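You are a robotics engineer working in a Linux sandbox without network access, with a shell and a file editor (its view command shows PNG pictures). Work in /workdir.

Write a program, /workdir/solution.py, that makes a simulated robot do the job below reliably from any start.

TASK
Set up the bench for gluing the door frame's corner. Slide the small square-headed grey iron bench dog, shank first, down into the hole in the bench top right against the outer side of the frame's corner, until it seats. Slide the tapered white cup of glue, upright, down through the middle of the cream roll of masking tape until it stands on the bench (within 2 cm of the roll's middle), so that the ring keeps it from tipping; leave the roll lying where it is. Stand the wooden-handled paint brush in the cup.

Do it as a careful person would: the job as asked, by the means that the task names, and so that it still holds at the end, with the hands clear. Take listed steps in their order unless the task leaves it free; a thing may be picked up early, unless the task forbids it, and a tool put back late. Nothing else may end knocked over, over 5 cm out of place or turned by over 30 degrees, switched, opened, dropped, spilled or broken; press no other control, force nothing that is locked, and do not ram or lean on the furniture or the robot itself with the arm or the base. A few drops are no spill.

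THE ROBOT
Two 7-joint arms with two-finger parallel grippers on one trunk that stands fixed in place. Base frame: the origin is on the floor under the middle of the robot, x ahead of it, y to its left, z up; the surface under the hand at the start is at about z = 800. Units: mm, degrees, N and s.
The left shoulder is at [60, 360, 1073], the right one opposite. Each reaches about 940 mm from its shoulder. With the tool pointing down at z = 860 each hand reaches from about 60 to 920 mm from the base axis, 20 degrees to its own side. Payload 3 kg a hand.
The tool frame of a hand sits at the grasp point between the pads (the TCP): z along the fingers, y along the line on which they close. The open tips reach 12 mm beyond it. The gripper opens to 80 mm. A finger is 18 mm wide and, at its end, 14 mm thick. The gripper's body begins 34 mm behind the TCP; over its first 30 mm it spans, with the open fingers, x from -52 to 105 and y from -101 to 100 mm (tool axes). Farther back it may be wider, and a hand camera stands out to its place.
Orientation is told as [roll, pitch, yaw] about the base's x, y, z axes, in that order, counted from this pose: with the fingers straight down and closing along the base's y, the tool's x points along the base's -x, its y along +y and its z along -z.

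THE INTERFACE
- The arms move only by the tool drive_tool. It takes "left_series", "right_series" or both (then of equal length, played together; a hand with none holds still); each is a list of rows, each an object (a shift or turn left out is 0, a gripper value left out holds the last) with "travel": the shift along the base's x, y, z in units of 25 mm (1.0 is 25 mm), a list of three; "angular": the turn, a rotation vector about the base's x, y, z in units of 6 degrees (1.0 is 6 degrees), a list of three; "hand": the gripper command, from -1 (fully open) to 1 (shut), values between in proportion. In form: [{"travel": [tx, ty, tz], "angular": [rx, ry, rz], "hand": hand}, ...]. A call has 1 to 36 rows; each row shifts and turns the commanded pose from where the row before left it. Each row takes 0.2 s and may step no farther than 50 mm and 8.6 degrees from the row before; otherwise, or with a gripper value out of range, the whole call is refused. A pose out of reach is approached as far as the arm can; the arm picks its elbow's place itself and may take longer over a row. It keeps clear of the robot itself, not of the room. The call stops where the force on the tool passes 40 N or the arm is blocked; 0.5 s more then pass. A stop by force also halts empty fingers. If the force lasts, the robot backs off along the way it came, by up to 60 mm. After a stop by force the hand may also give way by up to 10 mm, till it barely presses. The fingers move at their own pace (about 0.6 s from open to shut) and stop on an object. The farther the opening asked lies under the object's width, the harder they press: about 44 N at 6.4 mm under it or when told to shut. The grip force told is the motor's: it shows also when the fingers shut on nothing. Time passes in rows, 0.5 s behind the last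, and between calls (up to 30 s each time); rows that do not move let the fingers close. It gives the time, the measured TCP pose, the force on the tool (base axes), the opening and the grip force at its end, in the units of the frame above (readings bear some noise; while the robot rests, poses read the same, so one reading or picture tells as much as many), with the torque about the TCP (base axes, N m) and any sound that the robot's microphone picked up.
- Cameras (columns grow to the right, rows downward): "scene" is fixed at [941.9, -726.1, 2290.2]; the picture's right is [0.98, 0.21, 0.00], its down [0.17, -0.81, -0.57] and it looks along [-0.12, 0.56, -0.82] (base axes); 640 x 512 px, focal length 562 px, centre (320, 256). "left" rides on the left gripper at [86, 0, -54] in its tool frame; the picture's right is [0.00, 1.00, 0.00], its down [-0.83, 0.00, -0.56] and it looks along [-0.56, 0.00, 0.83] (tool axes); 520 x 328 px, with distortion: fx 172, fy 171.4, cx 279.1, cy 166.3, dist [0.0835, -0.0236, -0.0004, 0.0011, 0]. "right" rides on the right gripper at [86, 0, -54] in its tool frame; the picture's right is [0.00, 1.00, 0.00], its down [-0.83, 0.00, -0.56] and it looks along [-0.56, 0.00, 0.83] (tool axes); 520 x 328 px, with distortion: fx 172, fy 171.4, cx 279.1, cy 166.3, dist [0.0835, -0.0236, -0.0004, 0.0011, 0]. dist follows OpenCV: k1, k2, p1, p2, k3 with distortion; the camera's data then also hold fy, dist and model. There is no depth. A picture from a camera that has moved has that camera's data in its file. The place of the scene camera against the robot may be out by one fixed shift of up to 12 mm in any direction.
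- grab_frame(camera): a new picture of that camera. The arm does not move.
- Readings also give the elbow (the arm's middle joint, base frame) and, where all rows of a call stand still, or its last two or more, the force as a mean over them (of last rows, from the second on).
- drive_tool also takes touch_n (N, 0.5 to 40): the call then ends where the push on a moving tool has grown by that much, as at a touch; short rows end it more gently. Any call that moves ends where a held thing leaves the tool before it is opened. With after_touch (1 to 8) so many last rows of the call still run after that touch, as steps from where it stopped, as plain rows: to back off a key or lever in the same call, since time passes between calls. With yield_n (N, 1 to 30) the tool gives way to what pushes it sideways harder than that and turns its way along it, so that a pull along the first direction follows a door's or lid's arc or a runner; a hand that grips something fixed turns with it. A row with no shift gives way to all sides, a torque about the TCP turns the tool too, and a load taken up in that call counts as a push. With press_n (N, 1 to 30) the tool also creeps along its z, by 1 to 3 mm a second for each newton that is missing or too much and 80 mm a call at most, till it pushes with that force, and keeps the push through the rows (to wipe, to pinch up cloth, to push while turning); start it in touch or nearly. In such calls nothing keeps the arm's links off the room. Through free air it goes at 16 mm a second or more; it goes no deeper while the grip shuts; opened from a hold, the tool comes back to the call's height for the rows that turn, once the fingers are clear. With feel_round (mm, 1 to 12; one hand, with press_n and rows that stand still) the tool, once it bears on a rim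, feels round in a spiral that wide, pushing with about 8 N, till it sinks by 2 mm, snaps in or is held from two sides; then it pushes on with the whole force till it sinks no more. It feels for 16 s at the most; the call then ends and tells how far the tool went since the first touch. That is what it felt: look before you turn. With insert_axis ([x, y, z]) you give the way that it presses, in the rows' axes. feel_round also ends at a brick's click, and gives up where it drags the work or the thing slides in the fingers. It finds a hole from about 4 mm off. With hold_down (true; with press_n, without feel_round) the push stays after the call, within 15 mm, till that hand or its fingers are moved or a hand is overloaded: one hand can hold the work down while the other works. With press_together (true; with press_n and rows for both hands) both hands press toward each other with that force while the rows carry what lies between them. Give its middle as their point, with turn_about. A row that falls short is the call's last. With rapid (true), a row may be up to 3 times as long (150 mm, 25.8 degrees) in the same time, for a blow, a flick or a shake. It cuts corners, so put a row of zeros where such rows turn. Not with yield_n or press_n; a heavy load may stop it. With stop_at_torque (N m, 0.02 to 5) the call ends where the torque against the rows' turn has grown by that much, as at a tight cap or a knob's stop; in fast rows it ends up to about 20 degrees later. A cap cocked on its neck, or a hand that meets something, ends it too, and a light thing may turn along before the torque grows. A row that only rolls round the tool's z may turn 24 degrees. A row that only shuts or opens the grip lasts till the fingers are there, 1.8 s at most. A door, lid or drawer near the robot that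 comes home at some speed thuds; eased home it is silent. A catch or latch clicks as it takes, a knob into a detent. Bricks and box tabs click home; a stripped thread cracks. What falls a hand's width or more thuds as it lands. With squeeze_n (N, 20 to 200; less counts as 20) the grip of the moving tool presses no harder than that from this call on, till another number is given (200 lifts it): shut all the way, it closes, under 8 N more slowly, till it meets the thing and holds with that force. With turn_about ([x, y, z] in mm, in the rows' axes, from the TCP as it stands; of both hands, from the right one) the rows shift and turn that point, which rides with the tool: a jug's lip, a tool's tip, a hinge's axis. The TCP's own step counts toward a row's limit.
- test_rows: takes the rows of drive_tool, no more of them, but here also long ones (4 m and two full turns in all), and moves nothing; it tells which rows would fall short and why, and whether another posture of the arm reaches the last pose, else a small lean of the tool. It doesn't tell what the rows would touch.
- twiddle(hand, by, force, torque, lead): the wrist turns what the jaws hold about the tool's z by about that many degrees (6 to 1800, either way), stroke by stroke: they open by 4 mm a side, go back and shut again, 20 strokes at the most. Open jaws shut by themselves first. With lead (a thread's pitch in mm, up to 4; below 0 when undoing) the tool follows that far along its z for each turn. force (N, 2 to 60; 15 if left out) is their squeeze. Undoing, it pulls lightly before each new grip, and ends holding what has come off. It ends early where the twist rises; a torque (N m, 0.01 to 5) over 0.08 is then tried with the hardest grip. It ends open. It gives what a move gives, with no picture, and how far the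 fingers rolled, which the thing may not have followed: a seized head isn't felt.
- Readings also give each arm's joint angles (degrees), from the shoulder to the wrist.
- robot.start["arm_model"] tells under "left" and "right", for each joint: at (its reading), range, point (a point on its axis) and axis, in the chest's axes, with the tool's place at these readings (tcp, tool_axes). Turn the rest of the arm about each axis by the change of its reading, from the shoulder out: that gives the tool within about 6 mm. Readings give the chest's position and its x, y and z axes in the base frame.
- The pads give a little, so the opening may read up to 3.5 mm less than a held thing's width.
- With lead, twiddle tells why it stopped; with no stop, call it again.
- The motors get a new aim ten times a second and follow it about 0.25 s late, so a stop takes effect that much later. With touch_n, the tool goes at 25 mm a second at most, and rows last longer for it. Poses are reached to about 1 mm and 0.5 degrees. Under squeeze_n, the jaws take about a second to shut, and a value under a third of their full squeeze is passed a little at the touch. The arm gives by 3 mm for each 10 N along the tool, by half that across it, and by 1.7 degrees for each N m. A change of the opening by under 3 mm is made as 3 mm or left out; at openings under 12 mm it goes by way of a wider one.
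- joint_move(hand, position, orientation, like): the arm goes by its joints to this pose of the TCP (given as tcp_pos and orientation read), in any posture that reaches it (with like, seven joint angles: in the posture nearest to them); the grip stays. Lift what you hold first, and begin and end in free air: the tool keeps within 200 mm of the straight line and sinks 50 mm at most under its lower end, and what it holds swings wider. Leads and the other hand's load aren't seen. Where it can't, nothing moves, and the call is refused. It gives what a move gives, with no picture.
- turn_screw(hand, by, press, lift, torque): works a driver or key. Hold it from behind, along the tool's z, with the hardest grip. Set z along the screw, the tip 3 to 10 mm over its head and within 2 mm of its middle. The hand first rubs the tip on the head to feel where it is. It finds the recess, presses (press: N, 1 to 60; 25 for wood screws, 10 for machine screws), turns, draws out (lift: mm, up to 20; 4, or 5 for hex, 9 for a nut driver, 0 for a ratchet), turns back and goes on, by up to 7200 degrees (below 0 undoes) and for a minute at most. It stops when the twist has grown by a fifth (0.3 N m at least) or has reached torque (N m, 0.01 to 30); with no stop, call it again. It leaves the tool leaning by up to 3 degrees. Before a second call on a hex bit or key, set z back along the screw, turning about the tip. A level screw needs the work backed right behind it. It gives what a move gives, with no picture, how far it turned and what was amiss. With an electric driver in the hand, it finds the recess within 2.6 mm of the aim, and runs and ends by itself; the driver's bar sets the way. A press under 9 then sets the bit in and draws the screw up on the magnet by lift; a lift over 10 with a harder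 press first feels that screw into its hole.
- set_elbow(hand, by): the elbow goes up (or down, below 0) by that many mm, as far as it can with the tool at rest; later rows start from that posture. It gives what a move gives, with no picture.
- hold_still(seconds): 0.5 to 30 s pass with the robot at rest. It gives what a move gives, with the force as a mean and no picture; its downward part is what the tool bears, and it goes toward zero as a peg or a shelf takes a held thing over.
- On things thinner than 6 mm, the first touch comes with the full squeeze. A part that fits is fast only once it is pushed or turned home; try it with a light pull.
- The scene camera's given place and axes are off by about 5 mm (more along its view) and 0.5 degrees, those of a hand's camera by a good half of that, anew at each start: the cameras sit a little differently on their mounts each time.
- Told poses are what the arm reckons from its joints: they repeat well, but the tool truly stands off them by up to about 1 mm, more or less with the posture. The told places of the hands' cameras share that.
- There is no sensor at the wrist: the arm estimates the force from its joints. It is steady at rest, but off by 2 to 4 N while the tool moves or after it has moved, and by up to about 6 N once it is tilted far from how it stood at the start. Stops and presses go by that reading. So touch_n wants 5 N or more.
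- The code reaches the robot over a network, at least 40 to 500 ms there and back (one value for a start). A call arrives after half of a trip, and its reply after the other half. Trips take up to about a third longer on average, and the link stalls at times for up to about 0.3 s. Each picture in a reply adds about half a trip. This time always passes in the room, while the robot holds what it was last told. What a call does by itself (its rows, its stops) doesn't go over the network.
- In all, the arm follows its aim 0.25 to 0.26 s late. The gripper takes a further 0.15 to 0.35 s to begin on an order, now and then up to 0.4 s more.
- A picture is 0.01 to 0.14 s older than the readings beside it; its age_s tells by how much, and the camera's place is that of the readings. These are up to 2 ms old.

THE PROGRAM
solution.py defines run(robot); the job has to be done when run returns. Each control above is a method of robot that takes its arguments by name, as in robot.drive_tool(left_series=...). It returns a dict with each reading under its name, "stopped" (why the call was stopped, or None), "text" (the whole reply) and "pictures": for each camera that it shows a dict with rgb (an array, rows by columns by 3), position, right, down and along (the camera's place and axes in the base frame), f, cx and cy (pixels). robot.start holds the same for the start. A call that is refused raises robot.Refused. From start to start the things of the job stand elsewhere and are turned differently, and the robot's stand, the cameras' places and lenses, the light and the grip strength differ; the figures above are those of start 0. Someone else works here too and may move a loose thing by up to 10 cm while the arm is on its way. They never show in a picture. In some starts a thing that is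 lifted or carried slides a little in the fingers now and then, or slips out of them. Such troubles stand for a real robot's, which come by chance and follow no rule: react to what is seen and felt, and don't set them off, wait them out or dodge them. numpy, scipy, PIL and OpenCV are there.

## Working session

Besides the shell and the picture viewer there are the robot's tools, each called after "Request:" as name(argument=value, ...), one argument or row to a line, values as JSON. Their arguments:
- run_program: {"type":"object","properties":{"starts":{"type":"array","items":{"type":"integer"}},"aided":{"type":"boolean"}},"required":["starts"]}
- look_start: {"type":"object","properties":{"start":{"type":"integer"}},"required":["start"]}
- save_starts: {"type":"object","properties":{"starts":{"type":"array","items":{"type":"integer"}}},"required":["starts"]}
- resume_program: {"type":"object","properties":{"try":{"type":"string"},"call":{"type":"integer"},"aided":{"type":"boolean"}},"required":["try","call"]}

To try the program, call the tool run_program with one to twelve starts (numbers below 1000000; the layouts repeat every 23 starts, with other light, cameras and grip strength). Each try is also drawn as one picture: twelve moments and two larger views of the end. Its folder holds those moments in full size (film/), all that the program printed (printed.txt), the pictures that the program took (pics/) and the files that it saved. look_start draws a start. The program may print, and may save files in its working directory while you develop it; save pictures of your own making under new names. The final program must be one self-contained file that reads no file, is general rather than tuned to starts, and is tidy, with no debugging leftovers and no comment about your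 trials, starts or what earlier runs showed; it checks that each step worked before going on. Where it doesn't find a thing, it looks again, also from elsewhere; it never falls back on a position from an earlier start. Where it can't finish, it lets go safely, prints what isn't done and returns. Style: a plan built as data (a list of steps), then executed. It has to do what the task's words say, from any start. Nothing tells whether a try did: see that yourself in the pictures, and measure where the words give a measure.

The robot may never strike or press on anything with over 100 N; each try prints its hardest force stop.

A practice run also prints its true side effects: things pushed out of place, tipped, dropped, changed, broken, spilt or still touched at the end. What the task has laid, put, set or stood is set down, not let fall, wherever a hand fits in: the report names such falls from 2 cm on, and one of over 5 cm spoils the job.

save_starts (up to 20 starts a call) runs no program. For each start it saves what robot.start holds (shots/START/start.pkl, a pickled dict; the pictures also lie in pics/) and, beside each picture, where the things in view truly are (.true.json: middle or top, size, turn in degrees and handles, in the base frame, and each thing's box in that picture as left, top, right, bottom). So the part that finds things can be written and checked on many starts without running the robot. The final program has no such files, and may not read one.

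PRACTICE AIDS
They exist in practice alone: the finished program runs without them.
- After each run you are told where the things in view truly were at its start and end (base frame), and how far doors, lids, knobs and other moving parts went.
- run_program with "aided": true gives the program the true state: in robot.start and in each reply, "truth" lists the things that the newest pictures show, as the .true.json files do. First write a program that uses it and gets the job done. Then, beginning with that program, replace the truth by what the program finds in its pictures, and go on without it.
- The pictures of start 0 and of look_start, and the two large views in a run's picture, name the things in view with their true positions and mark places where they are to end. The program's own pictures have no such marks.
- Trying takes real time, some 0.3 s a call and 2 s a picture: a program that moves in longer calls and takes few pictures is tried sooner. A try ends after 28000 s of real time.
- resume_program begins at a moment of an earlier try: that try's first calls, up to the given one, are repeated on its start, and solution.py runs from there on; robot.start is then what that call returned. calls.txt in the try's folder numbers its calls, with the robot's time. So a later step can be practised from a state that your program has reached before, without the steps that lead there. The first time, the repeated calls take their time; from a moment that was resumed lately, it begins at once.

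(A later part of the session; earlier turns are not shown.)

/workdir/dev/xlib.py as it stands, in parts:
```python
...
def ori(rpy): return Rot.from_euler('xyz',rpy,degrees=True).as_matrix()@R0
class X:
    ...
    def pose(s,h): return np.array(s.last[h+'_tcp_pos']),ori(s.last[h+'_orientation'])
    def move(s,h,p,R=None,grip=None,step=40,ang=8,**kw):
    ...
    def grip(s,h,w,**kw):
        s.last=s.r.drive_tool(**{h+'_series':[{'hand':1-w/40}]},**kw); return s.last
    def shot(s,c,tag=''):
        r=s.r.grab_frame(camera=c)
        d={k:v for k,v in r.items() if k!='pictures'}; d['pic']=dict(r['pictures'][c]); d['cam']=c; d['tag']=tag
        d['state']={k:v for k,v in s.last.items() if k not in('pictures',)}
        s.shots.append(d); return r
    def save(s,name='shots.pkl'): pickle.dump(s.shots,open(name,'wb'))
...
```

Request:
run_program(
  starts=[10,11,23],
  aided=true,
)

```text
start 10: the program ran to its end; ended at 171 s after 93 calls; force stops 1, the hardest at 40 N; side effects: none; picture: runs/010_start10/film.png
truly, at the start (base frame, mm): iron bench dog middle [580.0, 14.0, 837.0], turned 87.0 degrees; dog hole top [598.0, 120.0, 760.0], turned -90.0 degrees; glue cup middle [480.0, 347.0, 838.0], turned 102.0 degrees; bench end top [1080.0, 750.0, 800.0], turned -90.0 degrees; paint brush middle [513.0, 513.0, 808.0], turned 145.0 degrees; tape measure middle [537.0, -240.0, 833.0], turned -90.0 degrees
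truly, at the end (base frame, mm): iron bench dog middle [580.0, 14.0, 837.0], turned 87.0 degrees; dog hole top [598.0, 120.0, 760.0], turned -90.0 degrees; glue cup middle [476.0, 343.0, 838.0], turned 100.0 degrees; bench end top [1080.0, 750.0, 800.0], turned -90.0 degrees; paint brush middle [584.0, 381.0, 808.0], turned 106.0 degrees; masking tape middle [878.0, 499.0, 812.0], turned -90.0 degrees; tape measure middle [537.0, -240.0, 833.0], turned -90.0 degrees
123,25 w72.0 (-15,2) a25 | w50.2 (-15,2) a25 |29.0 w50.2 (-16,4) a22 | w50.2 (-16,4) a22 | w50.0 (-18,8) a18 |
STOP stopped in row 5 (left hand): the held thing left the tool; the comman [502.6, 519.8, 858.8]
123,35 w72.0 (-15,-1) a35 | w50.2 (-15,-1) a35 |29.0 w13.0 (-38,36) a35 | w0.0 (52,241) a-15 | w0.0 (-30,24) a35 |
73,10 w72.2 (36,13) a10 | w22.9 (36,13) a10 |28.8 w22.9 (36,13) a10 | w22.7 (36,12) a9 | w22.7 (36,13) a10 |
STOP stopped in row 5 (left hand): the held thing left the tool; the comman [500.5, 520.2, 1021.9]
123,15 w72.4 (-14,3) a15 | w50.4 (-15,3) a15 |28.7 w50.4 (-14,3) a14 | w0.0 (143,200) a-35 | w0.0 (-7,36) a15 |
STOP stopped in row 7 (left hand): the held thing left the tool; the comman [493.8, 530.1, 881.5]
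118,30 w72.4 (-11,3) a30 | w50.2 (-11,3) a30 |28.6 w10.6 (-41,61) a30 | w0.0 (79,235) a-20 | w0.0 (-23,29) a30 |
STOP stopped in row 5 (left hand): the held thing left the tool; the comman [513.0, 491.4, 1026.5]
73,0 w71.6 (37,5) a0 | w23.0 (38,5) a0 |28.9 w23.0 (37,5) a-0 | w0.0 (104,256) a-50 | w0.0 (-128,34) a0 |
STOP stopped in row 4 (left hand): the force on the tool passed its limit a [585.9, 389.3, 842.9]
123,30 w72.0 (-26,31) a30 | w0.0 (-26,32) a30 |22.7 w0.0 (-75,109) a31 |
126,25 w72.2 (-25,28) a24 | w0.0 (-24,28) a24 |22.8 w0.0 (-67,105) a26 |

start 11: the program ran to its end; ended at 178 s after 99 calls; force stops 1, the hardest at 40 N; side effects: none; picture: runs/010_start11/film.png
truly, at the start (base frame, mm): iron bench dog middle [568.0, -264.0, 837.0], turned -64.0 degrees; dog hole top [598.0, -80.0, 760.0], turned -90.0 degrees; glue cup middle [337.0, 77.0, 838.0], turned -159.0 degrees; bench end top [1080.0, 550.0, 800.0], turned -90.0 degrees; paint brush middle [513.0, 287.0, 808.0], turned 146.0 degrees; tape measure middle [537.0, -440.0, 833.0], turned -90.0 degrees
truly, at the end (base frame, mm): iron bench dog middle [568.0, -264.0, 837.0], turned -64.0 degrees; dog hole top [598.0, -80.0, 760.0], turned -90.0 degrees; glue cup middle [337.0, 77.0, 838.0], turned -159.0 degrees; bench end top [1080.0, 550.0, 800.0], turned -90.0 degrees; paint brush middle [482.0, 259.0, 808.0], turned 156.0 degrees; masking tape middle [797.0, 220.0, 812.0], turned -90.0 degrees; tape measure middle [537.0, -440.0, 833.0], turned -90.0 degrees; packing block middle [450.0, 700.0, 820.0], turned -90.0 degrees
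123,25 w71.9 (-15,2) a25 | w50.4 (-15,2) a25 |24.4 w50.4 (-16,1) a25 | w50.2 (-16,8) a18 | w50.2 (-17,8) a18 |
STOP stopped in row 9 (left hand): the held thing left the tool; the comman [501.9, 295.7, 901.2]
123,35 w72.2 (-16,-1) a35 | w50.4 (-16,-1) a35 |24.2 w0.0 (-59,72) a35 |
73,10 w71.7 (36,13) a10 | w22.7 (34,13) a10 |23.6 w22.7 (34,12) a9 | w22.7 (34,13) a10 | w22.7 (34,15) a12 |
STOP stopped in row 6 (left hand): the held thing left the tool; the comman [492.8, 292.1, 1053.9]
123,15 w71.7 (-14,4) a15 | w50.6 (-15,4) a15 |23.9 w50.6 (-15,3) a14 | w0.0 (134,207) a-35 | w0.0 (-17,33) a15 |
STOP stopped in row 6 (left hand): the held thing left the tool; the comman [478.5, 263.0, 871.7]
118,30 w71.7 (-11,3) a30 | w50.2 (-11,3) a30 |24.0 w6.8 (-38,52) a30 | w0.0 (78,234) a-20 | w0.0 (-24,28) a30 |
STOP stopped in row 8 (left hand): the force on the tool passed its limit a [515.8, 240.1, 812.3]
73,0 w72.2 (37,5) a-0 | w22.9 (37,5) a-0 |23.5 w22.9 (37,5) a-1 | w22.7 (36,7) a1 | w22.7 (35,10) a5 |
123,30 w71.9 (-15,0) a30 | w50.4 (-15,0) a30 |24.1 w50.4 (-16,0) a29 | w50.4 (-16,0) a30 | w50.4 (-16,0) a30 |
STOP stopped in row 6 (left hand): the held thing left the tool; the comman [468.4, 260.5, 871.0]
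126,25 w72.4 (-17,1) a25 | w50.4 (-17,0) a25 |24.0 w13.4 (-39,52) a25 | w0.0 (93,230) a-25 | w0.0 (-28,28) a25 |

start 23: the program ran to its end; ended at 192 s after 99 calls; force stops 0; side effects: none; picture: runs/010_start23/film.png
truly, at the start (base frame, mm): iron bench dog middle [454.0, -259.0, 837.0], turned 21.0 degrees; dog hole top [598.0, -80.0, 760.0], turned -90.0 degrees; glue cup middle [455.0, -90.0, 838.0], turned 171.0 degrees; bench end top [1080.0, 550.0, 800.0], turned -90.0 degrees; paint brush middle [452.0, 206.0, 808.0], turned 173.0 degrees; masking tape middle [777.0, 303.0, 812.0], turned -90.0 degrees; tape measure middle [537.0, -440.0, 833.0], turned -90.0 degrees
truly, at the end (base frame, mm): iron bench dog middle [454.0, -259.0, 837.0], turned 21.0 degrees; dog hole top [598.0, -80.0, 760.0], turned -90.0 degrees; glue cup middle [455.0, -90.0, 838.0], turned 171.0 degrees; bench end top [1080.0, 550.0, 800.0], turned -90.0 degrees; paint brush middle [469.0, 161.0, 808.0], turned -176.0 degrees; tape measure middle [537.0, -440.0, 833.0], turned -90.0 degrees; masking tape middle [777.0, 303.0, 812.0], turned -90.0 degrees
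STOP stopped in row 9 (left hand): the held thing left the tool; the comman [438.9, 207.5, 897.9]
123,25 w71.9 (-14,2) a25 | w50.2 (-14,2) a25 |34.7 w6.1 (-48,77) a25 | w0.0 (96,228) a-25 | w0.0 (-23,28) a25 |
STOP stopped in row 6 (left hand): the held thing left the tool; the comman [437.3, 208.4, 1055.2]
123,35 w71.9 (-15,-1) a35 | w50.2 (-15,-1) a35 |34.8 w50.2 (-14,-1) a34 | w0.0 (52,242) a-15 | w0.0 (-31,22) a35 |
STOP stopped in row 10 (left hand): the held thing left the tool; the comma [486.1, 205.1, 913.5]
73,10 w72.2 (35,12) a10 | w22.6 (35,12) a10 |34.9 w0.0 (7,102) a12 |
123,15 w71.9 (-14,3) a15 | w50.2 (-14,3) a15 |34.7 w50.2 (-14,4) a15 | w50.2 (-14,4) a16 | w50.2 (-15,3) a15 |
118,30 w72.2 (-11,2) a30 | w50.2 (-11,2) a30 |35.0 w50.2 (-11,3) a29 | w49.9 (-13,5) a26 | w49.9 (-12,5) a26 |
STOP stopped in row 3 (left hand): the held thing left the tool; the comman [493.6, 154.8, 1052.1]
73,0 w71.9 (37,5) a-0 | w22.9 (37,5) a0 |34.8 w22.9 (37,5) a-0 | w0.0 (99,224) a-18 | w0.0 (23,34) a-0 |
123,30 w71.6 (-15,-0) a30 | w50.2 (-16,-0) a30 |34.6 w50.2 (-15,-0) a30 | w50.2 (-16,1) a31 | w50.2 (-15,0) a30 |
126,25 w72.2 (-17,0) a25 | w50.2 (-17,0) a25 |35.5 w50.2 (-18,5) a20 | w50.2 (-19,6) a21 | w49.9 (-20,9) a17 |
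```

```bash
cd /workdir/dev; cat > ../solution.py <<E
$(cat xlib.py)
def rot(v): return Rot.from_rotvec(v,degrees=True).as_matrix()
def O(x,n): return [o for o in x.last['truth'] if n in o['name']][0]
def B(x,h,n):
    o=O(x,n); p,R=x.pose(h); d=np.array(o['centre'])-p
    return f"w{x.last[h+'_grip_width']} ({d[0]:.0f},{d[1]:.0f},{d[2]:.0f}) t{o['tilt']} |"
def run(robot):
    x=X(robot)
    for h,n in(('right','bench dog'),('left','glue cup')):
        o=O(x,n); c=np.array(o['centre'])
        x.move(h,c+[0,0,200]); x.move(h,c+[0,0,80],grip=50); x.last=robot.hold_still(seconds=3)
        for k in range(4):
            o=O(x,n); out=[n[-3:]]
            if o['tilt']>10:
                print('fallen',o); x.move(h,np.array(o['centre'])+[0,0,150],ori([0,12,0])); x.shot(h); x.move(h,np.array(o['centre'])+[0,0,90],ori([0,12,50])); x.shot(h); break
            if h=='right': g=np.array(o['centre'])+[0,0,28]; R=ori([0,12,(o['yaw']+45)%90-45]); w=50
            else: g=np.array(o['centre'])+[0,35,20]; R=ori([-8,0,0]); w=30
            x.move(h,g+[0,0,50],R,grip=w); x.move(h,g,R,step=15); x.grip(h,0); out.append(B(x,h,n)+str(x.last[h+'_grip_force']))
            for d in([0,0,60],[-60,0,90],[0,0,120],[0,0,30]):
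                x.move(h,g+d,R,step=15); out.append(B(x,h,n))
                if x.last[h+'_grip_width']<2: break
            else: x.move(h,g-[0,0,3],R,step=4,touch_n=6)
            x.grip(h,w); x.move(h,x.pose(h)[0]+[0,0,70],R,step=20); print(*out)
        x.move(h,[450,-330 if h=='right' else 330,1100],ori([0,0,0]))
    x.save()
E
```

```text
(no output)
```

Request:
run_program(
  starts=[10,11,23,1,2,6],
  aided=true,
)

```text
start 10: the program ran to its end; ended at 139 s after 80 calls; force stops 0; side effects: none; picture: runs/011_start10/film.png
truly, at the start (base frame, mm): iron bench dog middle [580.0, 14.0, 837.0], turned 87.0 degrees; dog hole top [598.0, 120.0, 760.0], turned -90.0 degrees; glue cup middle [480.0, 347.0, 838.0], turned 102.0 degrees; bench end top [1080.0, 750.0, 800.0], turned -90.0 degrees; paint brush middle [513.0, 513.0, 808.0], turned 145.0 degrees; tape measure middle [537.0, -240.0, 833.0], turned -90.0 degrees
truly, at the end (base frame, mm): iron bench dog middle [425.0, -41.0, 814.0], turned 3.0 degrees; dog hole top [598.0, 120.0, 760.0], turned -90.0 degrees; glue cup middle [482.0, 350.0, 838.0], turned 103.0 degrees; bench end top [1080.0, 750.0, 800.0], turned -90.0 degrees; paint brush middle [513.0, 513.0, 808.0], turned 145.0 degrees; tape measure middle [537.0, -240.0, 833.0], turned -90.0 degrees
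STOP stopped in row 4 (right hand): the held thing left the tool; the comma [579.8, 14.2, 924.7]
dog w27.9 (0,-0,-29) t0 |28.7 w0.0 (4,-0,-87) t1 |
dog w27.9 (1,-0,-27) t0 |28.8 w27.9 (0,-1,-26) t0 | w27.9 (1,-0,-27) t0 | w27.9 (1,0,-27) t0 | w27.9 (1,-1,-27) t0 |
dog w27.9 (1,0,-28) t0 |29.0 w27.9 (1,-0,-28) t0 | w27.9 (1,1,-28) t1 | w27.9 (0,0,-28) t1 | w27.9 (0,0,-28) t0 |
STOP stopped in row 5 (right hand): the held thing left the tool; the comma [583.3, 14.0, 925.2]
dog w27.9 (-0,-1,-26) t0 |29.3 w0.0 (-106,-64,-84) t158 |
cup w3.2 (-0,-34,-19) t1 |28.7 w3.2 (0,-34,-19) t1 | w3.2 (0,-34,-19) t1 | w3.2 (0,-34,-19) t1 | w3.2 (1,-34,-19) t1 |
cup w3.4 (0,-34,-20) t1 |28.8 w3.4 (0,-35,-20) t1 | w3.2 (1,-34,-21) t1 | w3.2 (0,-35,-21) t1 | w3.2 (1,-35,-20) t1 |
cup w3.2 (-0,-35,-20) t1 |29.3 w3.2 (-0,-34,-21) t1 | w3.2 (-0,-35,-20) t1 | w3.2 (-0,-34,-21) t1 | w3.2 (0,-34,-20) t1 |
cup w3.4 (0,-34,-20) t1 |28.7 w3.4 (-0,-34,-19) t1 | w3.4 (0,-35,-19) t1 | w3.4 (0,-35,-20) t1 | w3.4 (0,-34,-19) t1 |

start 11: the program ran to its end; ended at 132 s after 78 calls; force stops 0; side effects: none; picture: runs/011_start11/film.png
truly, at the start (base frame, mm): iron bench dog middle [568.0, -264.0, 837.0], turned -64.0 degrees; dog hole top [598.0, -80.0, 760.0], turned -90.0 degrees; glue cup middle [337.0, 77.0, 838.0], turned -159.0 degrees; bench end top [1080.0, 550.0, 800.0], turned -90.0 degrees; paint brush middle [513.0, 287.0, 808.0], turned 146.0 degrees; tape measure middle [537.0, -440.0, 833.0], turned -90.0 degrees
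truly, at the end (base frame, mm): iron bench dog middle [557.0, -192.0, 814.0], turned -151.0 degrees; dog hole top [598.0, -80.0, 760.0], turned -90.0 degrees; glue cup middle [336.0, 79.0, 838.0], turned -155.0 degrees; bench end top [1080.0, 550.0, 800.0], turned -90.0 degrees; paint brush middle [513.0, 287.0, 808.0], turned 146.0 degrees; tape measure middle [537.0, -440.0, 833.0], turned -90.0 degrees
dog w27.9 (0,-0,-28) t0 |24.2 w27.9 (0,0,-27) t1 | w27.9 (-0,-0,-28) t0 | w27.9 (0,-0,-27) t0 | w27.9 (-0,-0,-28) t0 |
dog w27.9 (0,0,-27) t0 |24.0 w27.9 (0,0,-27) t0 | w27.9 (1,0,-26) t0 | w27.9 (1,0,-27) t0 | w27.9 (0,-0,-27) t0 |
STOP stopped in row 5 (right hand): the held thing left the tool; the comma [567.4, -263.6, 925.2]
dog w27.9 (-0,-0,-27) t0 |23.8 w0.0 (-1,62,-99) t87 |
fallen {'name': 'iron bench dog', 'centre': [557.0, -192.0, 814.0], 'size': [28.0, 28.0, 75.0], 'yaw': -151.0, 'tilt': 90, 'foot_top_z': [800.0, 828.0]}
cup w4.2 (-0,-34,-20) t1 |23.8 w4.0 (-1,-34,-20) t1 | w4.0 (-1,-35,-19) t2 | w4.0 (-0,-35,-20) t1 | w4.0 (-1,-35,-20) t1 |
cup w4.2 (0,-35,-20) t1 |23.7 w4.2 (-0,-34,-20) t1 | w4.2 (-0,-35,-20) t1 | w4.2 (-0,-35,-19) t1 | w4.2 (0,-34,-20) t1 |
cup w4.0 (-0,-35,-19) t1 |24.3 w4.0 (0,-34,-19) t1 | w4.0 (-0,-35,-19) t1 | w4.0 (-1,-35,-19) t1 | w4.0 (0,-34,-20) t1 |
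cup w4.0 (0,-35,-20) t1 |24.0 w3.7 (-0,-35,-20) t1 | w3.7 (-0,-35,-20) t1 | w3.7 (0,-35,-19) t1 | w3.7 (0,-35,-20) t1 |

start 23: the program ran to its end; ended at 125 s after 68 calls; force stops 0; side effects: none; picture: runs/011_start23/film.png
truly, at the start (base frame, mm): iron bench dog middle [454.0, -259.0, 837.0], turned 21.0 degrees; dog hole top [598.0, -80.0, 760.0], turned -90.0 degrees; glue cup middle [455.0, -90.0, 838.0], turned 171.0 degrees; bench end top [1080.0, 550.0, 800.0], turned -90.0 degrees; paint brush middle [452.0, 206.0, 808.0], turned 173.0 degrees; masking tape middle [777.0, 303.0, 812.0], turned -90.0 degrees; tape measure middle [537.0, -440.0, 833.0], turned -90.0 degrees
truly, at the end (base frame, mm): iron bench dog middle [399.0, -187.0, 814.0], turned -47.0 degrees; dog hole top [598.0, -80.0, 760.0], turned -90.0 degrees; glue cup middle [454.0, -90.0, 838.0], turned 175.0 degrees; bench end top [1080.0, 550.0, 800.0], turned -90.0 degrees; paint brush middle [452.0, 206.0, 808.0], turned 173.0 degrees; tape measure middle [537.0, -440.0, 833.0], turned -90.0 degrees; masking tape middle [777.0, 303.0, 812.0], turned -90.0 degrees
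dog w27.8 (0,-0,-27) t0 |35.3 w27.8 (0,-0,-28) t0 | w27.8 (-0,0,-27) t0 | w27.8 (0,0,-27) t0 | w27.8 (0,-0,-27) t0 |
STOP stopped in row 5 (right hand): the held thing left the tool; the comma [453.0, -259.0, 925.8]
dog w27.8 (0,-0,-27) t0 |34.6 w0.0 (10,45,-108) t77 |
fallen {'name': 'iron bench dog', 'centre': [467.0, -210.0, 814.0], 'size': [28.0, 28.0, 75.0], 'yaw': -21.0, 'tilt': 90, 'foot_top_z': [800.0, 828.0]}
cup w4.6 (-0,-35,-20) t0 |34.6 w4.6 (0,-35,-20) t1 | w4.3 (-1,-34,-20) t2 | w4.3 (-1,-35,-20) t2 | w4.3 (-0,-34,-20) t2 |
cup w4.3 (-0,-34,-20) t1 |35.4 w4.3 (-1,-35,-20) t1 | w4.3 (-0,-35,-20) t1 | w4.3 (0,-34,-20) t1 | w4.3 (0,-34,-20) t1 |
cup w4.3 (-0,-35,-20) t1 |35.3 w4.3 (-0,-35,-20) t1 | w4.3 (-1,-34,-20) t1 | w4.3 (-0,-34,-20) t1 | w4.3 (0,-34,-19) t1 |
cup w4.1 (0,-35,-20) t1 |34.9 w4.1 (-1,-35,-20) t1 | w4.1 (-0,-34,-20) t1 | w4.1 (-0,-35,-19) t1 | w4.1 (0,-34,-20) t1 |

start 1: the program ran to its end; ended at 157 s after 88 calls; force stops 0; side effects: none; picture: runs/011_start1/film.png
truly, at the start (base frame, mm): iron bench dog middle [536.0, -276.0, 837.0], turned -17.0 degrees; dog hole top [598.0, -180.0, 760.0], turned -90.0 degrees; glue cup middle [589.0, 156.0, 838.0], turned 80.0 degrees; bench end top [1080.0, 450.0, 800.0], turned -90.0 degrees; paint brush middle [373.0, -4.0, 808.0], turned 135.0 degrees; tape measure middle [537.0, -540.0, 833.0], turned -90.0 degrees
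truly, at the end (base frame, mm): iron bench dog middle [535.0, -275.0, 837.0], turned -17.0 degrees; dog hole top [598.0, -180.0, 760.0], turned -90.0 degrees; glue cup middle [592.0, 155.0, 838.0], turned 84.0 degrees; bench end top [1080.0, 450.0, 800.0], turned -90.0 degrees; paint brush middle [373.0, -4.0, 808.0], turned 135.0 degrees; tape measure middle [537.0, -540.0, 833.0], turned -90.0 degrees; packing block middle [450.0, 600.0, 820.0], turned -90.0 degrees; packing block middle [300.0, 600.0, 820.0], turned -90.0 degrees
dog w28.1 (-0,1,-28) t0 |41.6 w28.1 (-0,0,-27) t0 | w28.1 (1,-0,-27) t0 | w28.1 (0,0,-27) t1 | w28.1 (-0,0,-27) t0 |
dog w28.1 (0,-0,-27) t0 |42.1 w28.1 (1,1,-27) t0 | w28.1 (-0,-0,-28) t0 | w28.1 (1,-0,-27) t0 | w28.1 (1,1,-27) t0 |
dog w28.1 (-0,0,-26) t0 |42.1 w28.1 (-1,0,-27) t0 | w28.1 (-1,-0,-27) t0 | w28.1 (0,0,-27) t0 | w28.1 (-0,0,-27) t0 |
dog w28.1 (0,1,-27) t0 |41.9 w28.1 (-0,1,-27) t0 | w28.1 (-1,0,-27) t0 | w28.1 (-0,0,-27) t0 | w28.1 (0,1,-27) t0 |
cup w3.6 (1,-35,-20) t1 |42.0 w3.6 (1,-35,-20) t1 | w3.6 (1,-35,-20) t1 | w3.6 (1,-36,-19) t1 | w3.6 (1,-35,-19) t1 |
cup w4.0 (0,-35,-19) t1 |41.7 w4.0 (0,-35,-19) t1 | w4.0 (1,-35,-19) t1 | w4.0 (0,-35,-20) t1 | w4.0 (1,-35,-19) t1 |
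cup w4.0 (1,-35,-20) t0 |42.3 w4.0 (0,-35,-20) t1 | w4.0 (0,-35,-20) t1 | w4.0 (1,-35,-20) t1 | w4.0 (1,-35,-20) t1 |
cup w4.0 (1,-35,-20) t1 |41.7 w4.0 (0,-35,-21) t1 | w4.0 (1,-35,-20) t1 | w4.0 (0,-35,-20) t1 | w4.0 (0,-35,-20) t1 |

start 2: the program ran to its end; ended at 141 s after 88 calls; force stops 0; side effects: none; picture: runs/011_start2/film.png
truly, at the start (base frame, mm): iron bench dog middle [502.0, -207.0, 837.0], turned -65.0 degrees; dog hole top [598.0, -80.0, 760.0], turned -90.0 degrees; glue cup middle [496.0, 149.0, 838.0], turned -40.0 degrees; bench end top [1080.0, 550.0, 800.0], turned -90.0 degrees; paint brush middle [544.0, 465.0, 808.0], turned 34.0 degrees; tape measure middle [537.0, -440.0, 833.0], turned -90.0 degrees; masking tape middle [690.0, 305.0, 812.0], turned -90.0 degrees
truly, at the end (base frame, mm): iron bench dog middle [502.0, -208.0, 837.0], turned -65.0 degrees; dog hole top [598.0, -80.0, 760.0], turned -90.0 degrees; glue cup middle [498.0, 148.0, 838.0], turned -41.0 degrees; bench end top [1080.0, 550.0, 800.0], turned -90.0 degrees; paint brush middle [544.0, 465.0, 808.0], turned 34.0 degrees; tape measure middle [537.0, -440.0, 833.0], turned -90.0 degrees; masking tape middle [690.0, 305.0, 812.0], turned -90.0 degrees
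dog w28.1 (-0,-0,-27) t0 |41.1 w28.1 (-1,0,-27) t0 | w28.1 (-0,-0,-27) t0 | w28.1 (0,0,-27) t0 | w28.1 (-0,-0,-27) t0 |
dog w28.1 (-0,0,-27) t0 |41.1 w28.1 (-0,0,-28) t1 | w28.1 (-0,-0,-27) t1 | w28.1 (0,-0,-28) t0 | w28.1 (0,0,-28) t1 |
dog w28.1 (-1,0,-27) t1 |40.7 w28.1 (-0,-0,-28) t0 | w28.1 (-1,0,-27) t0 | w28.1 (-0,-1,-28) t0 | w28.1 (-1,0,-27) t1 |
dog w28.1 (0,-0,-27) t0 |41.3 w28.1 (1,1,-28) t0 | w28.1 (0,0,-27) t0 | w28.1 (0,0,-27) t0 | w28.1 (-0,0,-28) t0 |
cup w4.6 (0,-35,-20) t1 |40.8 w4.6 (-0,-34,-20) t1 | w4.6 (-0,-35,-20) t1 | w4.6 (0,-35,-20) t1 | w4.6 (-0,-35,-21) t0 |
cup w4.6 (1,-35,-20) t1 |40.8 w4.6 (-0,-36,-20) t1 | w4.6 (0,-34,-19) t1 | w4.6 (0,-35,-19) t1 | w4.6 (1,-35,-19) t1 |
cup w4.6 (0,-35,-20) t1 |41.1 w4.6 (0,-35,-20) t1 | w4.6 (-0,-35,-20) t0 | w4.6 (0,-34,-19) t1 | w4.6 (-0,-35,-20) t0 |
cup w4.6 (-0,-34,-20) t1 |41.4 w4.6 (-0,-35,-20) t1 | w4.6 (0,-35,-20) t1 | w4.6 (1,-35,-20) t0 | w4.6 (0,-34,-20) t1 |

start 6: the program ran to its end; ended at 142 s after 88 calls; force stops 0; side effects: none; picture: runs/011_start6/film.png
truly, at the start (base frame, mm): iron bench dog middle [616.0, -268.0, 837.0], turned -56.0 degrees; dog hole top [648.0, -30.0, 760.0], turned -90.0 degrees; glue cup middle [332.0, 148.0, 838.0], turned 161.0 degrees; bench end top [1130.0, 600.0, 800.0], turned -90.0 degrees; paint brush middle [544.0, 430.0, 808.0], turned 109.0 degrees; tape measure middle [587.0, -390.0, 833.0], turned -90.0 degrees
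truly, at the end (base frame, mm): iron bench dog middle [616.0, -269.0, 837.0], turned -56.0 degrees; dog hole top [648.0, -30.0, 760.0], turned -90.0 degrees; glue cup middle [332.0, 149.0, 838.0], turned 154.0 degrees; bench end top [1130.0, 600.0, 800.0], turned -90.0 degrees; paint brush middle [544.0, 430.0, 808.0], turned 109.0 degrees; tape measure middle [587.0, -390.0, 833.0], turned -90.0 degrees
dog w27.8 (-0,-0,-28) t0 |35.9 w27.8 (-0,-0,-28) t0 | w27.8 (-1,-0,-28) t0 | w27.8 (-0,-0,-28) t0 | w27.8 (-0,-0,-28) t0 |
dog w27.8 (-0,-0,-28) t0 |36.3 w27.8 (-0,0,-27) t0 | w27.8 (-0,0,-28) t0 | w27.8 (-0,-1,-27) t0 | w27.8 (-0,0,-27) t0 |
dog w27.8 (-0,-1,-27) t0 |35.8 w27.8 (-0,0,-27) t0 | w27.8 (-0,1,-28) t1 | w27.8 (-0,-0,-27) t0 | w27.8 (-0,1,-27) t0 |
dog w27.8 (0,-0,-26) t0 |35.9 w27.8 (0,-0,-27) t0 | w27.8 (0,0,-27) t0 | w27.8 (0,-0,-27) t0 | w27.8 (1,-0,-26) t0 |
cup w4.3 (0,-35,-20) t1 |35.8 w4.3 (-1,-35,-24) t2 | w4.3 (0,-35,-24) t1 | w3.1 (1,-35,-24) t2 | w3.1 (-0,-35,-24) t1 |
cup w3.4 (-0,-35,-20) t1 |35.9 w3.4 (-0,-34,-21) t1 | w3.4 (-0,-34,-20) t1 | w3.4 (-0,-34,-20) t1 | w3.4 (0,-34,-20) t1 |
cup w3.1 (-0,-34,-20) t1 |35.7 w3.1 (-0,-35,-19) t1 | w3.4 (-1,-34,-19) t1 | w3.4 (-0,-34,-20) t1 | w3.4 (-0,-35,-20) t1 |
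cup w3.4 (-0,-34,-20) t0 |36.7 w3.4 (-0,-35,-20) t1 | w3.4 (0,-34,-19) t1 | w3.4 (0,-34,-20) t1 | w3.4 (0,-34,-20) t1 |
```

```bash
mkdir -p /workdir/dev/parts; cd /workdir/dev; cat > parts/00_head.py <<'E'
"""Set up the bench for gluing: seat the bench dog, stand the cup in the tape roll, stand the brush in the cup.

Lengths are in mm and angles in degrees, in the robot's base frame unless said otherwise.
"""
from dataclasses import dataclass

import cv2
import numpy as np
from scipy.optimize import least_squares
from scipy.spatial.transform import Rotation

BENCH = 800.0
X, Y, Z = np.eye(3)


class Setback(Exception):
    """A step did not work out; it may be tried afresh."""


# ---------------------------------------------------------------- geometry

def turn(vector):
    """The rotation matrix of a rotation vector."""
    return Rotation.from_rotvec(vector, degrees=True).as_matrix()


def turn_between(first, second):
    """The rotation vector that takes one orientation to another."""
    return Rotation.from_matrix(second @ first.T).as_rotvec(degrees=True)


def norm(vector):
    return np.linalg.norm(vector, axis=-1)


def wrap(angle):
    return (angle + 180) % 360 - 180


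def bearing(vector):
    return np.degrees(np.arctan2(vector[1], vector[0]))


def heading(angle):
    angle = np.radians(angle)
    return np.stack([np.cos(angle), np.sin(angle), 0 * angle], -1)


@dataclass
class Pose:
    p: np.ndarray
    R: np.ndarray

    def __matmul__(self, other):
        return Pose(self.p + self.R @ other.p, self.R @ other.R)

    def __call__(self, points):
        return np.asarray(points, float) @ self.R.T + self.p

    def inverse(self):
        return Pose(-self.R.T @ self.p, self.R.T)

    def shifted(self, by):
        return Pose(self.p + by, self.R)

    def at_height(self, z):
        return self.shifted((z - self.p[2]) * Z)

    def toward(self, other, share):
        return Pose(self.p + share * (other.p - self.p), turn(share * turn_between(self.R, other.R)) @ self.R)


def on_bench(x, y, yaw=0.0):
    return Pose(np.array([x, y, BENCH]), turn(yaw * Z))


TOOL_DOWN = np.diag([-1.0, 1.0, -1.0])


def pointing(yaw, lean=0.0):
    """A tool orientation: fingers down, the camera facing along yaw; a positive lean raises the camera."""
    return turn(yaw * Z) @ turn(lean * Y) @ TOOL_DOWN


E
cat > parts/20_arm.py <<'E'
# ---------------------------------------------------------------- arms

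class Joints:
    """An arm's kinematics, for choosing postures that are well inside the joints' ranges."""

    EASY = np.array([0.0, 0.0, 0.0, 120.0, 0.0, 60.0, -45.0])
    PULL = np.array([0.5, 0.15, 0.5, 0.05, 0.15, 0.05, 0.03])

    def __init__(self, start, side):
        model = start["arm_model"][side]
        chest = Pose(np.array(start["chest position"]), np.array(start["chest axes"]).T)
        self.zero = np.array(model["at"])
        self.low, self.high = np.array(model["range"]).T
        self.points = chest(model["point"])
        self.axes = np.array(model["axis"]) @ chest.R.T
        self.axes /= norm(self.axes)[:, None]
        self.tool = chest @ Pose(np.array(model["tcp"]), np.array(model["tool_axes"]).T)

    def forward(self, angles):
        link = Pose(np.zeros(3), np.eye(3))
        points, axes = [], []
        for R, point, axis in zip(turn(self.axes * (angles - self.zero)[:, None]), self.points, self.axes):
            points.append(link(point))
            axes.append(link.R @ axis)
            link = link @ Pose(point - R @ point, R)
        return link @ self.tool, np.array(points), np.array(axes)

    def solve(self, goal, angles):
        """Joint angles near the given ones that put the tool at the goal, or None."""
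        low, high = self.low + 6, self.high - 6
        for round_ in range(40):
            tool, points, axes = self.forward(angles)
            error = np.r_[(goal.p - tool.p) / 300, np.radians(turn_between(tool.R, goal.R))]
            if round_ >= 12 and norm(error) < 0.003:
                return angles if points[3, 2] > BENCH + 330 else None
            jacobian = np.r_[np.cross(axes, tool.p - points).T / 300, axes.T]
            freedom = np.clip(np.minimum(angles - low, high - angles) / 15, 0.02, 1)
            inverse = (jacobian * freedom).T @ np.linalg.inv((jacobian * freedom) @ jacobian.T + 1e-3 * np.eye(6))
            step = inverse @ error
            if round_ < 12:
                step += (np.eye(7) - inverse @ jacobian) @ (self.PULL * np.radians(self.EASY - angles))
            angles = np.clip(angles + np.degrees(step) * min(1, 0.5 / np.abs(step).max()), low, high)
        return None

    def strain(self, angles):
        """0 for an easy posture; more near a joint's end, with the arm stretched or the wrist straight."""
        if angles is None:
            return np.inf
        room = np.r_[np.minimum(angles - self.low, self.high - angles), angles[3] - 30, angles[5] + 10]
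        return np.sum(np.maximum(1 - room / 25, 0) ** 2) + ((angles[0] - angles[2]) / 200) ** 2

    def posture(self, goal):
        found = [self.solve(goal, np.r_[self.EASY[:6], roll]) for roll in (-45.0, -160.0, 70.0)]
        return min(found, key=self.strain)


class Arm:
    """One arm with its gripper and camera. Both arms share the dict of the newest readings."""

    def __init__(self, robot, side, readings):
        self.robot, self.side, self.readings = robot, side, readings
        self.joints = Joints(robot.start, side)
        self.mount_error = np.zeros(6)
        picture = robot.start["pictures"][side]
        self.mount = self.pose.inverse() @ View(picture).pose

    def read(self, name):
        return np.array(self.readings[f"{self.side}_{name}"], float)

    @property
    def pose(self):
        return Pose(self.read("tcp_pos"),
                    Rotation.from_euler("xyz", self.read("orientation"), degrees=True).as_matrix() @ TOOL_DOWN)

    @property
    def opening(self):
        return float(self.read("grip_width"))

    def drive(self, rows, **options):
        """Play rows; tell why they were stopped, if they were."""
        for first in range(0, len(rows), 36):
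            self.readings.update(self.robot.drive_tool(**{f"{self.side}_series": rows[first:first + 36]}, **options))
            if self.readings["stopped"]:
                break
        return self.readings["stopped"]

    def rows(self, poses, speed, spin):
        rows, last = [], self.pose
        for pose in poses:
            shift, rotation = pose.p - last.p, turn_between(last.R, pose.R)
            count = int(np.ceil(max(norm(shift) / speed, norm(rotation) / spin, 0.01) / 0.2))
            rows += [{"travel": (shift / count / 25).tolist(), "angular": (rotation / count / 6).tolist()}] * count
            last = pose
        return rows

    def move(self, *poses, speed=150, spin=40, opening=None):
        """Go through the poses on straight lines, in free air."""
        rows = self.rows(poses, speed, spin)
        if opening is not None:
            rows[0] = dict(rows[0], hand=1 - opening / 40)
        stopped = self.drive(rows)
        if stopped:
            raise Setback(f"the {self.side} hand was {stopped}")
        if norm(self.pose.p - poses[-1].p) > 6 or norm(turn_between(self.pose.R, poses[-1].R)) > 4:
            raise Setback(f"the {self.side} hand fell short of its goal")

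    def feel(self, pose, speed=20, force=6):
        """Go toward the pose until something is touched; tell whether it was."""
        return bool(self.drive(self.rows([pose], speed, 10), touch_n=force))

    def grip(self, opening):
        self.drive([{"hand": 1 - opening / 40}])

    def rise(self, height):
        if self.pose.p[2] < height - 3:
            self.move(self.pose.at_height(height))

    def travel(self, goal, angles=None):
        """Take the empty hand to the goal from above, in an easy posture."""
        angles = self.joints.posture(goal) if angles is None else angles
        if angles is None:
            raise Setback(f"the {self.side} hand cannot reach there")
        if np.abs(angles - self.read("joint angles")).max() < 25:
            height = max(self.pose.p[2], goal.p[2])
            self.move(self.pose.at_height(height), goal.at_height(height), goal)
            return
        self.rise(BENCH + 220)
        above = goal.at_height(max(goal.p[2], BENCH + 220))
        orientation = Rotation.from_matrix(above.R @ TOOL_DOWN).as_euler("xyz", degrees=True)
        self.readings.update(self.robot.joint_move(hand=self.side, position=above.p.tolist(),
                                                   orientation=orientation.tolist(), like=angles.tolist()))
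        self.move(goal)

    def viewpoint(self, target, yaw, lean, distance):
        """The tool pose from which the camera has the target in its open view."""
        camera = Pose(np.zeros(3), pointing(yaw, lean)) @ self.mount
        pose = Pose(target - camera(distance * np.array([0, -0.14, 0.99])), pointing(yaw, lean))
        return pose.at_height(max(pose.p[2], BENCH + 110))

    def look(self):
        self.readings.update(self.robot.hold_still(seconds=0.5))
        picture = self.robot.grab_frame(camera=self.side)["pictures"][self.side]
        return View(picture, self.mount_error, self.pose, self.opening)


E
cat > collect.py <<'E'
import pickle
class View:
    def __init__(s,p,*a):
        A=np.array([p['right'],p['down'],p['along']],float); u,_,vt=np.linalg.svd(A); s.pose=Pose(np.array(p['position']),(u@vt).T); s.pic=dict(p)
def run(robot):
    rd=dict(robot.start); L=Arm(robot,'left',rd); R=Arm(robot,'right',rd); S=[]; known={}
    def T():
        for o in rd['truth']: known[o['name']]=o
    def shot(a,tag):
        v=a.look(); T(); S.append(dict(pic=v.pic,side=a.side,tag=tag,p=a.pose.p,R=a.pose.R,w=a.opening,truth=dict(known),q=a.read('joint angles')))
    def go(a,poses,tag):
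        best=min(((a.joints.strain(a.joints.posture(p))+.05*i,i) for i,p in enumerate(poses)))
        try: a.travel(poses[best[1]]); shot(a,tag)
        except (Setback,robot.Refused) as e: print('FAIL',tag,best,e)
    def C(n,z): return np.r_[known[n].get('centre',known[n].get('top'))[:2],z]
    def P(x,y,z,yaw,lean): return Pose(np.array([x,y,z],float),pointing(yaw,lean))
    T()
    L.travel(P(380,680,1150,45,0))
    go(R,[P(520,-330,1080,0,15)],'survey'); go(R,[P(520,-60,1080,0,15)],'survey')
    for yaw in(-55,55,0): go(R,[R.viewpoint(C('dog hole',800),yaw,l,190) for l in(-10,0)],'hole')
    for yaw in(-40,40): go(R,[R.viewpoint(C('iron bench dog',860),yaw,l,150) for l in(0,15)],'dog')
    d=C('iron bench dog',866); yaw=(known['iron bench dog']['yaw']+45)%90-45
    R.move(Pose(d+40*Z,pointing(yaw,12)),opening=52); shot(R,'dogpre'); shot(R,'dogpre')
    d=C('iron bench dog',866); yaw=(known['iron bench dog']['yaw']+45)%90-45
    try:
        R.move(Pose(d+40*Z,pointing(yaw,12))); R.move(Pose(d,pointing(yaw,12)),speed=60); shot(R,'dogat'); R.grip(0)
        hole=C('dog hole',896); mid=hole+[-110,-170,0]
        R.move(Pose(d+30*Z,pointing(yaw,12)),speed=60)
        if d[1]<hole[1]-330: R.move(R.pose.shifted(70*Y),speed=80)
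        if norm(C('glue cup',896)-hole)>130:
            R.move(Pose(hole-[15,20,0],pointing(0,12)),speed=80); shot(R,'doghand')
        else: shot(R,'doghand')
        rng=np.random.default_rng(int(d[0])); yaw=rng.uniform(-70,70)
        R.move(Pose(mid,pointing(yaw,12)),speed=80); R.move(Pose(mid-18*Z,pointing(yaw,rng.choice([-14,38]))))
        R.grip(60)
    except Setback as e: print(e)
    R.grip(80); R.rise(950); R.move(R.pose); T()
    for yaw in(-40,40): go(R,[R.viewpoint(C('iron bench dog',820),yaw,l,160) for l in(0,15)],'fallen')
    go(R,[P(520,-200,1080,0,15)],'fallensurvey')
    R.travel(P(380,-600,1150,-40,0))
    go(L,[P(500,100,1080,0,15)],'survey'); go(L,[P(500,420,1080,0,15)],'survey'); go(L,[P(720,330,1080,0,0)],'survey')
    if 'masking tape' in known:
        for yaw in(-55,55,0): go(L,[L.viewpoint(C('masking tape',825),yaw,l,200) for l in(0,-15,-30)],'tape')
    else: print('no tape')
    for yaw in(-30,30): go(L,[L.viewpoint(C('glue cup',850),yaw,l,190) for l in(0,15,30)],'cup')
    go(L,[L.viewpoint(C('paint brush',810),y,l,240) for l in(10,25,40) for y in(0,-45,45)],'brush')
    pickle.dump(S,open('data.pkl','wb')); print(len(S),rd['time_s'],known['iron bench dog'])
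E
cat parts/00_head.py parts/20_arm.py collect.py > ../solution.py
```

```text
(no output)
```

Request:
run_program(
  starts=[24,25,26],
  aided=true,
)

```text
start 24: the program ran to its end; ended at 155 s after 105 calls; force stops 0; side effects: none; picture: runs/012_start24/film.png
truly, at the start (base frame, mm): iron bench dog middle [536.0, -276.0, 837.0], turned -17.0 degrees; dog hole top [598.0, -180.0, 760.0], turned -90.0 degrees; glue cup middle [589.0, 156.0, 838.0], turned 80.0 degrees; bench end top [1080.0, 450.0, 800.0], turned -90.0 degrees; paint brush middle [373.0, -4.0, 808.0], turned 135.0 degrees
truly, at the end (base frame, mm): iron bench dog middle [470.0, -340.0, 814.0], turned -9.0 degrees; dog hole top [598.0, -180.0, 760.0], turned -90.0 degrees; glue cup middle [589.0, 156.0, 838.0], turned 80.0 degrees; paint brush middle [373.0, -4.0, 808.0], turned 135.0 degrees; tape measure middle [537.0, -540.0, 833.0], turned -90.0 degrees
23 154.1 {'name': 'iron bench dog', 'centre': [470.0, -340.0, 814.0], 'size': [28.0, 28.0, 75.0], 'yaw': -9.0, 'tilt': 90, 'foot_top_z': [800.0, 828.0]}

start 25: the program ran to its end; ended at 152 s after 109 calls; force stops 0; side effects: none; picture: runs/012_start25/film.png
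truly, at the start (base frame, mm): iron bench dog middle [502.0, -207.0, 837.0], turned -65.0 degrees; dog hole top [598.0, -80.0, 760.0], turned -90.0 degrees; glue cup middle [496.0, 149.0, 838.0], turned -40.0 degrees; bench end top [1080.0, 550.0, 800.0], turned -90.0 degrees; paint brush middle [544.0, 465.0, 808.0], turned 34.0 degrees; masking tape middle [690.0, 305.0, 812.0], turned -90.0 degrees; tape measure middle [537.0, -440.0, 833.0], turned -90.0 degrees
truly, at the end (base frame, mm): iron bench dog middle [500.0, -212.0, 814.0], turned -81.0 degrees; dog hole top [598.0, -80.0, 760.0], turned -90.0 degrees; glue cup middle [496.0, 149.0, 838.0], turned -40.0 degrees; bench end top [1080.0, 550.0, 800.0], turned -90.0 degrees; paint brush middle [544.0, 465.0, 808.0], turned 34.0 degrees; masking tape middle [690.0, 305.0, 812.0], turned -90.0 degrees; packing block middle [450.0, 700.0, 820.0], turned -90.0 degrees; brush water pot middle [890.0, 520.0, 847.0], turned -90.0 degrees; packing block middle [300.0, 700.0, 820.0], turned -90.0 degrees; tape measure middle [537.0, -440.0, 833.0], turned -90.0 degrees; wooden wedge middle [825.0, 751.0, 809.0], turned -2.0 degrees
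23 151.9 {'name': 'iron bench dog', 'centre': [500.0, -212.0, 814.0], 'size': [28.0, 28.0, 75.0], 'yaw': -81.0, 'tilt': 90, 'foot_top_z': [800.0, 828.0]}

start 26: the program ran to its end; ended at 134 s after 110 calls; force stops 0; side effects: none; picture: runs/012_start26/film.png
truly, at the start (base frame, mm): iron bench dog middle [462.0, -401.0, 837.0], turned 8.0 degrees; dog hole top [598.0, -80.0, 760.0], turned -90.0 degrees; glue cup middle [403.0, 257.0, 838.0], turned -177.0 degrees; bench end top [1080.0, 550.0, 800.0], turned -90.0 degrees; paint brush middle [272.0, 397.0, 808.0], turned 107.0 degrees; tape measure middle [537.0, -440.0, 833.0], turned -90.0 degrees
truly, at the end (base frame, mm): iron bench dog middle [491.0, -245.0, 814.0], turned 53.0 degrees; dog hole top [598.0, -80.0, 760.0], turned -90.0 degrees; glue cup middle [403.0, 257.0, 838.0], turned -177.0 degrees; bench end top [1080.0, 550.0, 800.0], turned -90.0 degrees; paint brush middle [272.0, 397.0, 808.0], turned 107.0 degrees; packing block middle [300.0, 700.0, 820.0], turned -90.0 degrees; packing block middle [450.0, 700.0, 820.0], turned -90.0 degrees; tape measure middle [537.0, -440.0, 833.0], turned -90.0 degrees; masking tape middle [774.0, 391.0, 812.0], turned -90.0 degrees
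23 134.2 {'name': 'iron bench dog', 'centre': [491.0, -245.0, 814.0], 'size': [28.0, 28.0, 75.0], 'yaw': 53.0, 'tilt': 90, 'foot_top_z': [800.0, 828.0]}
```

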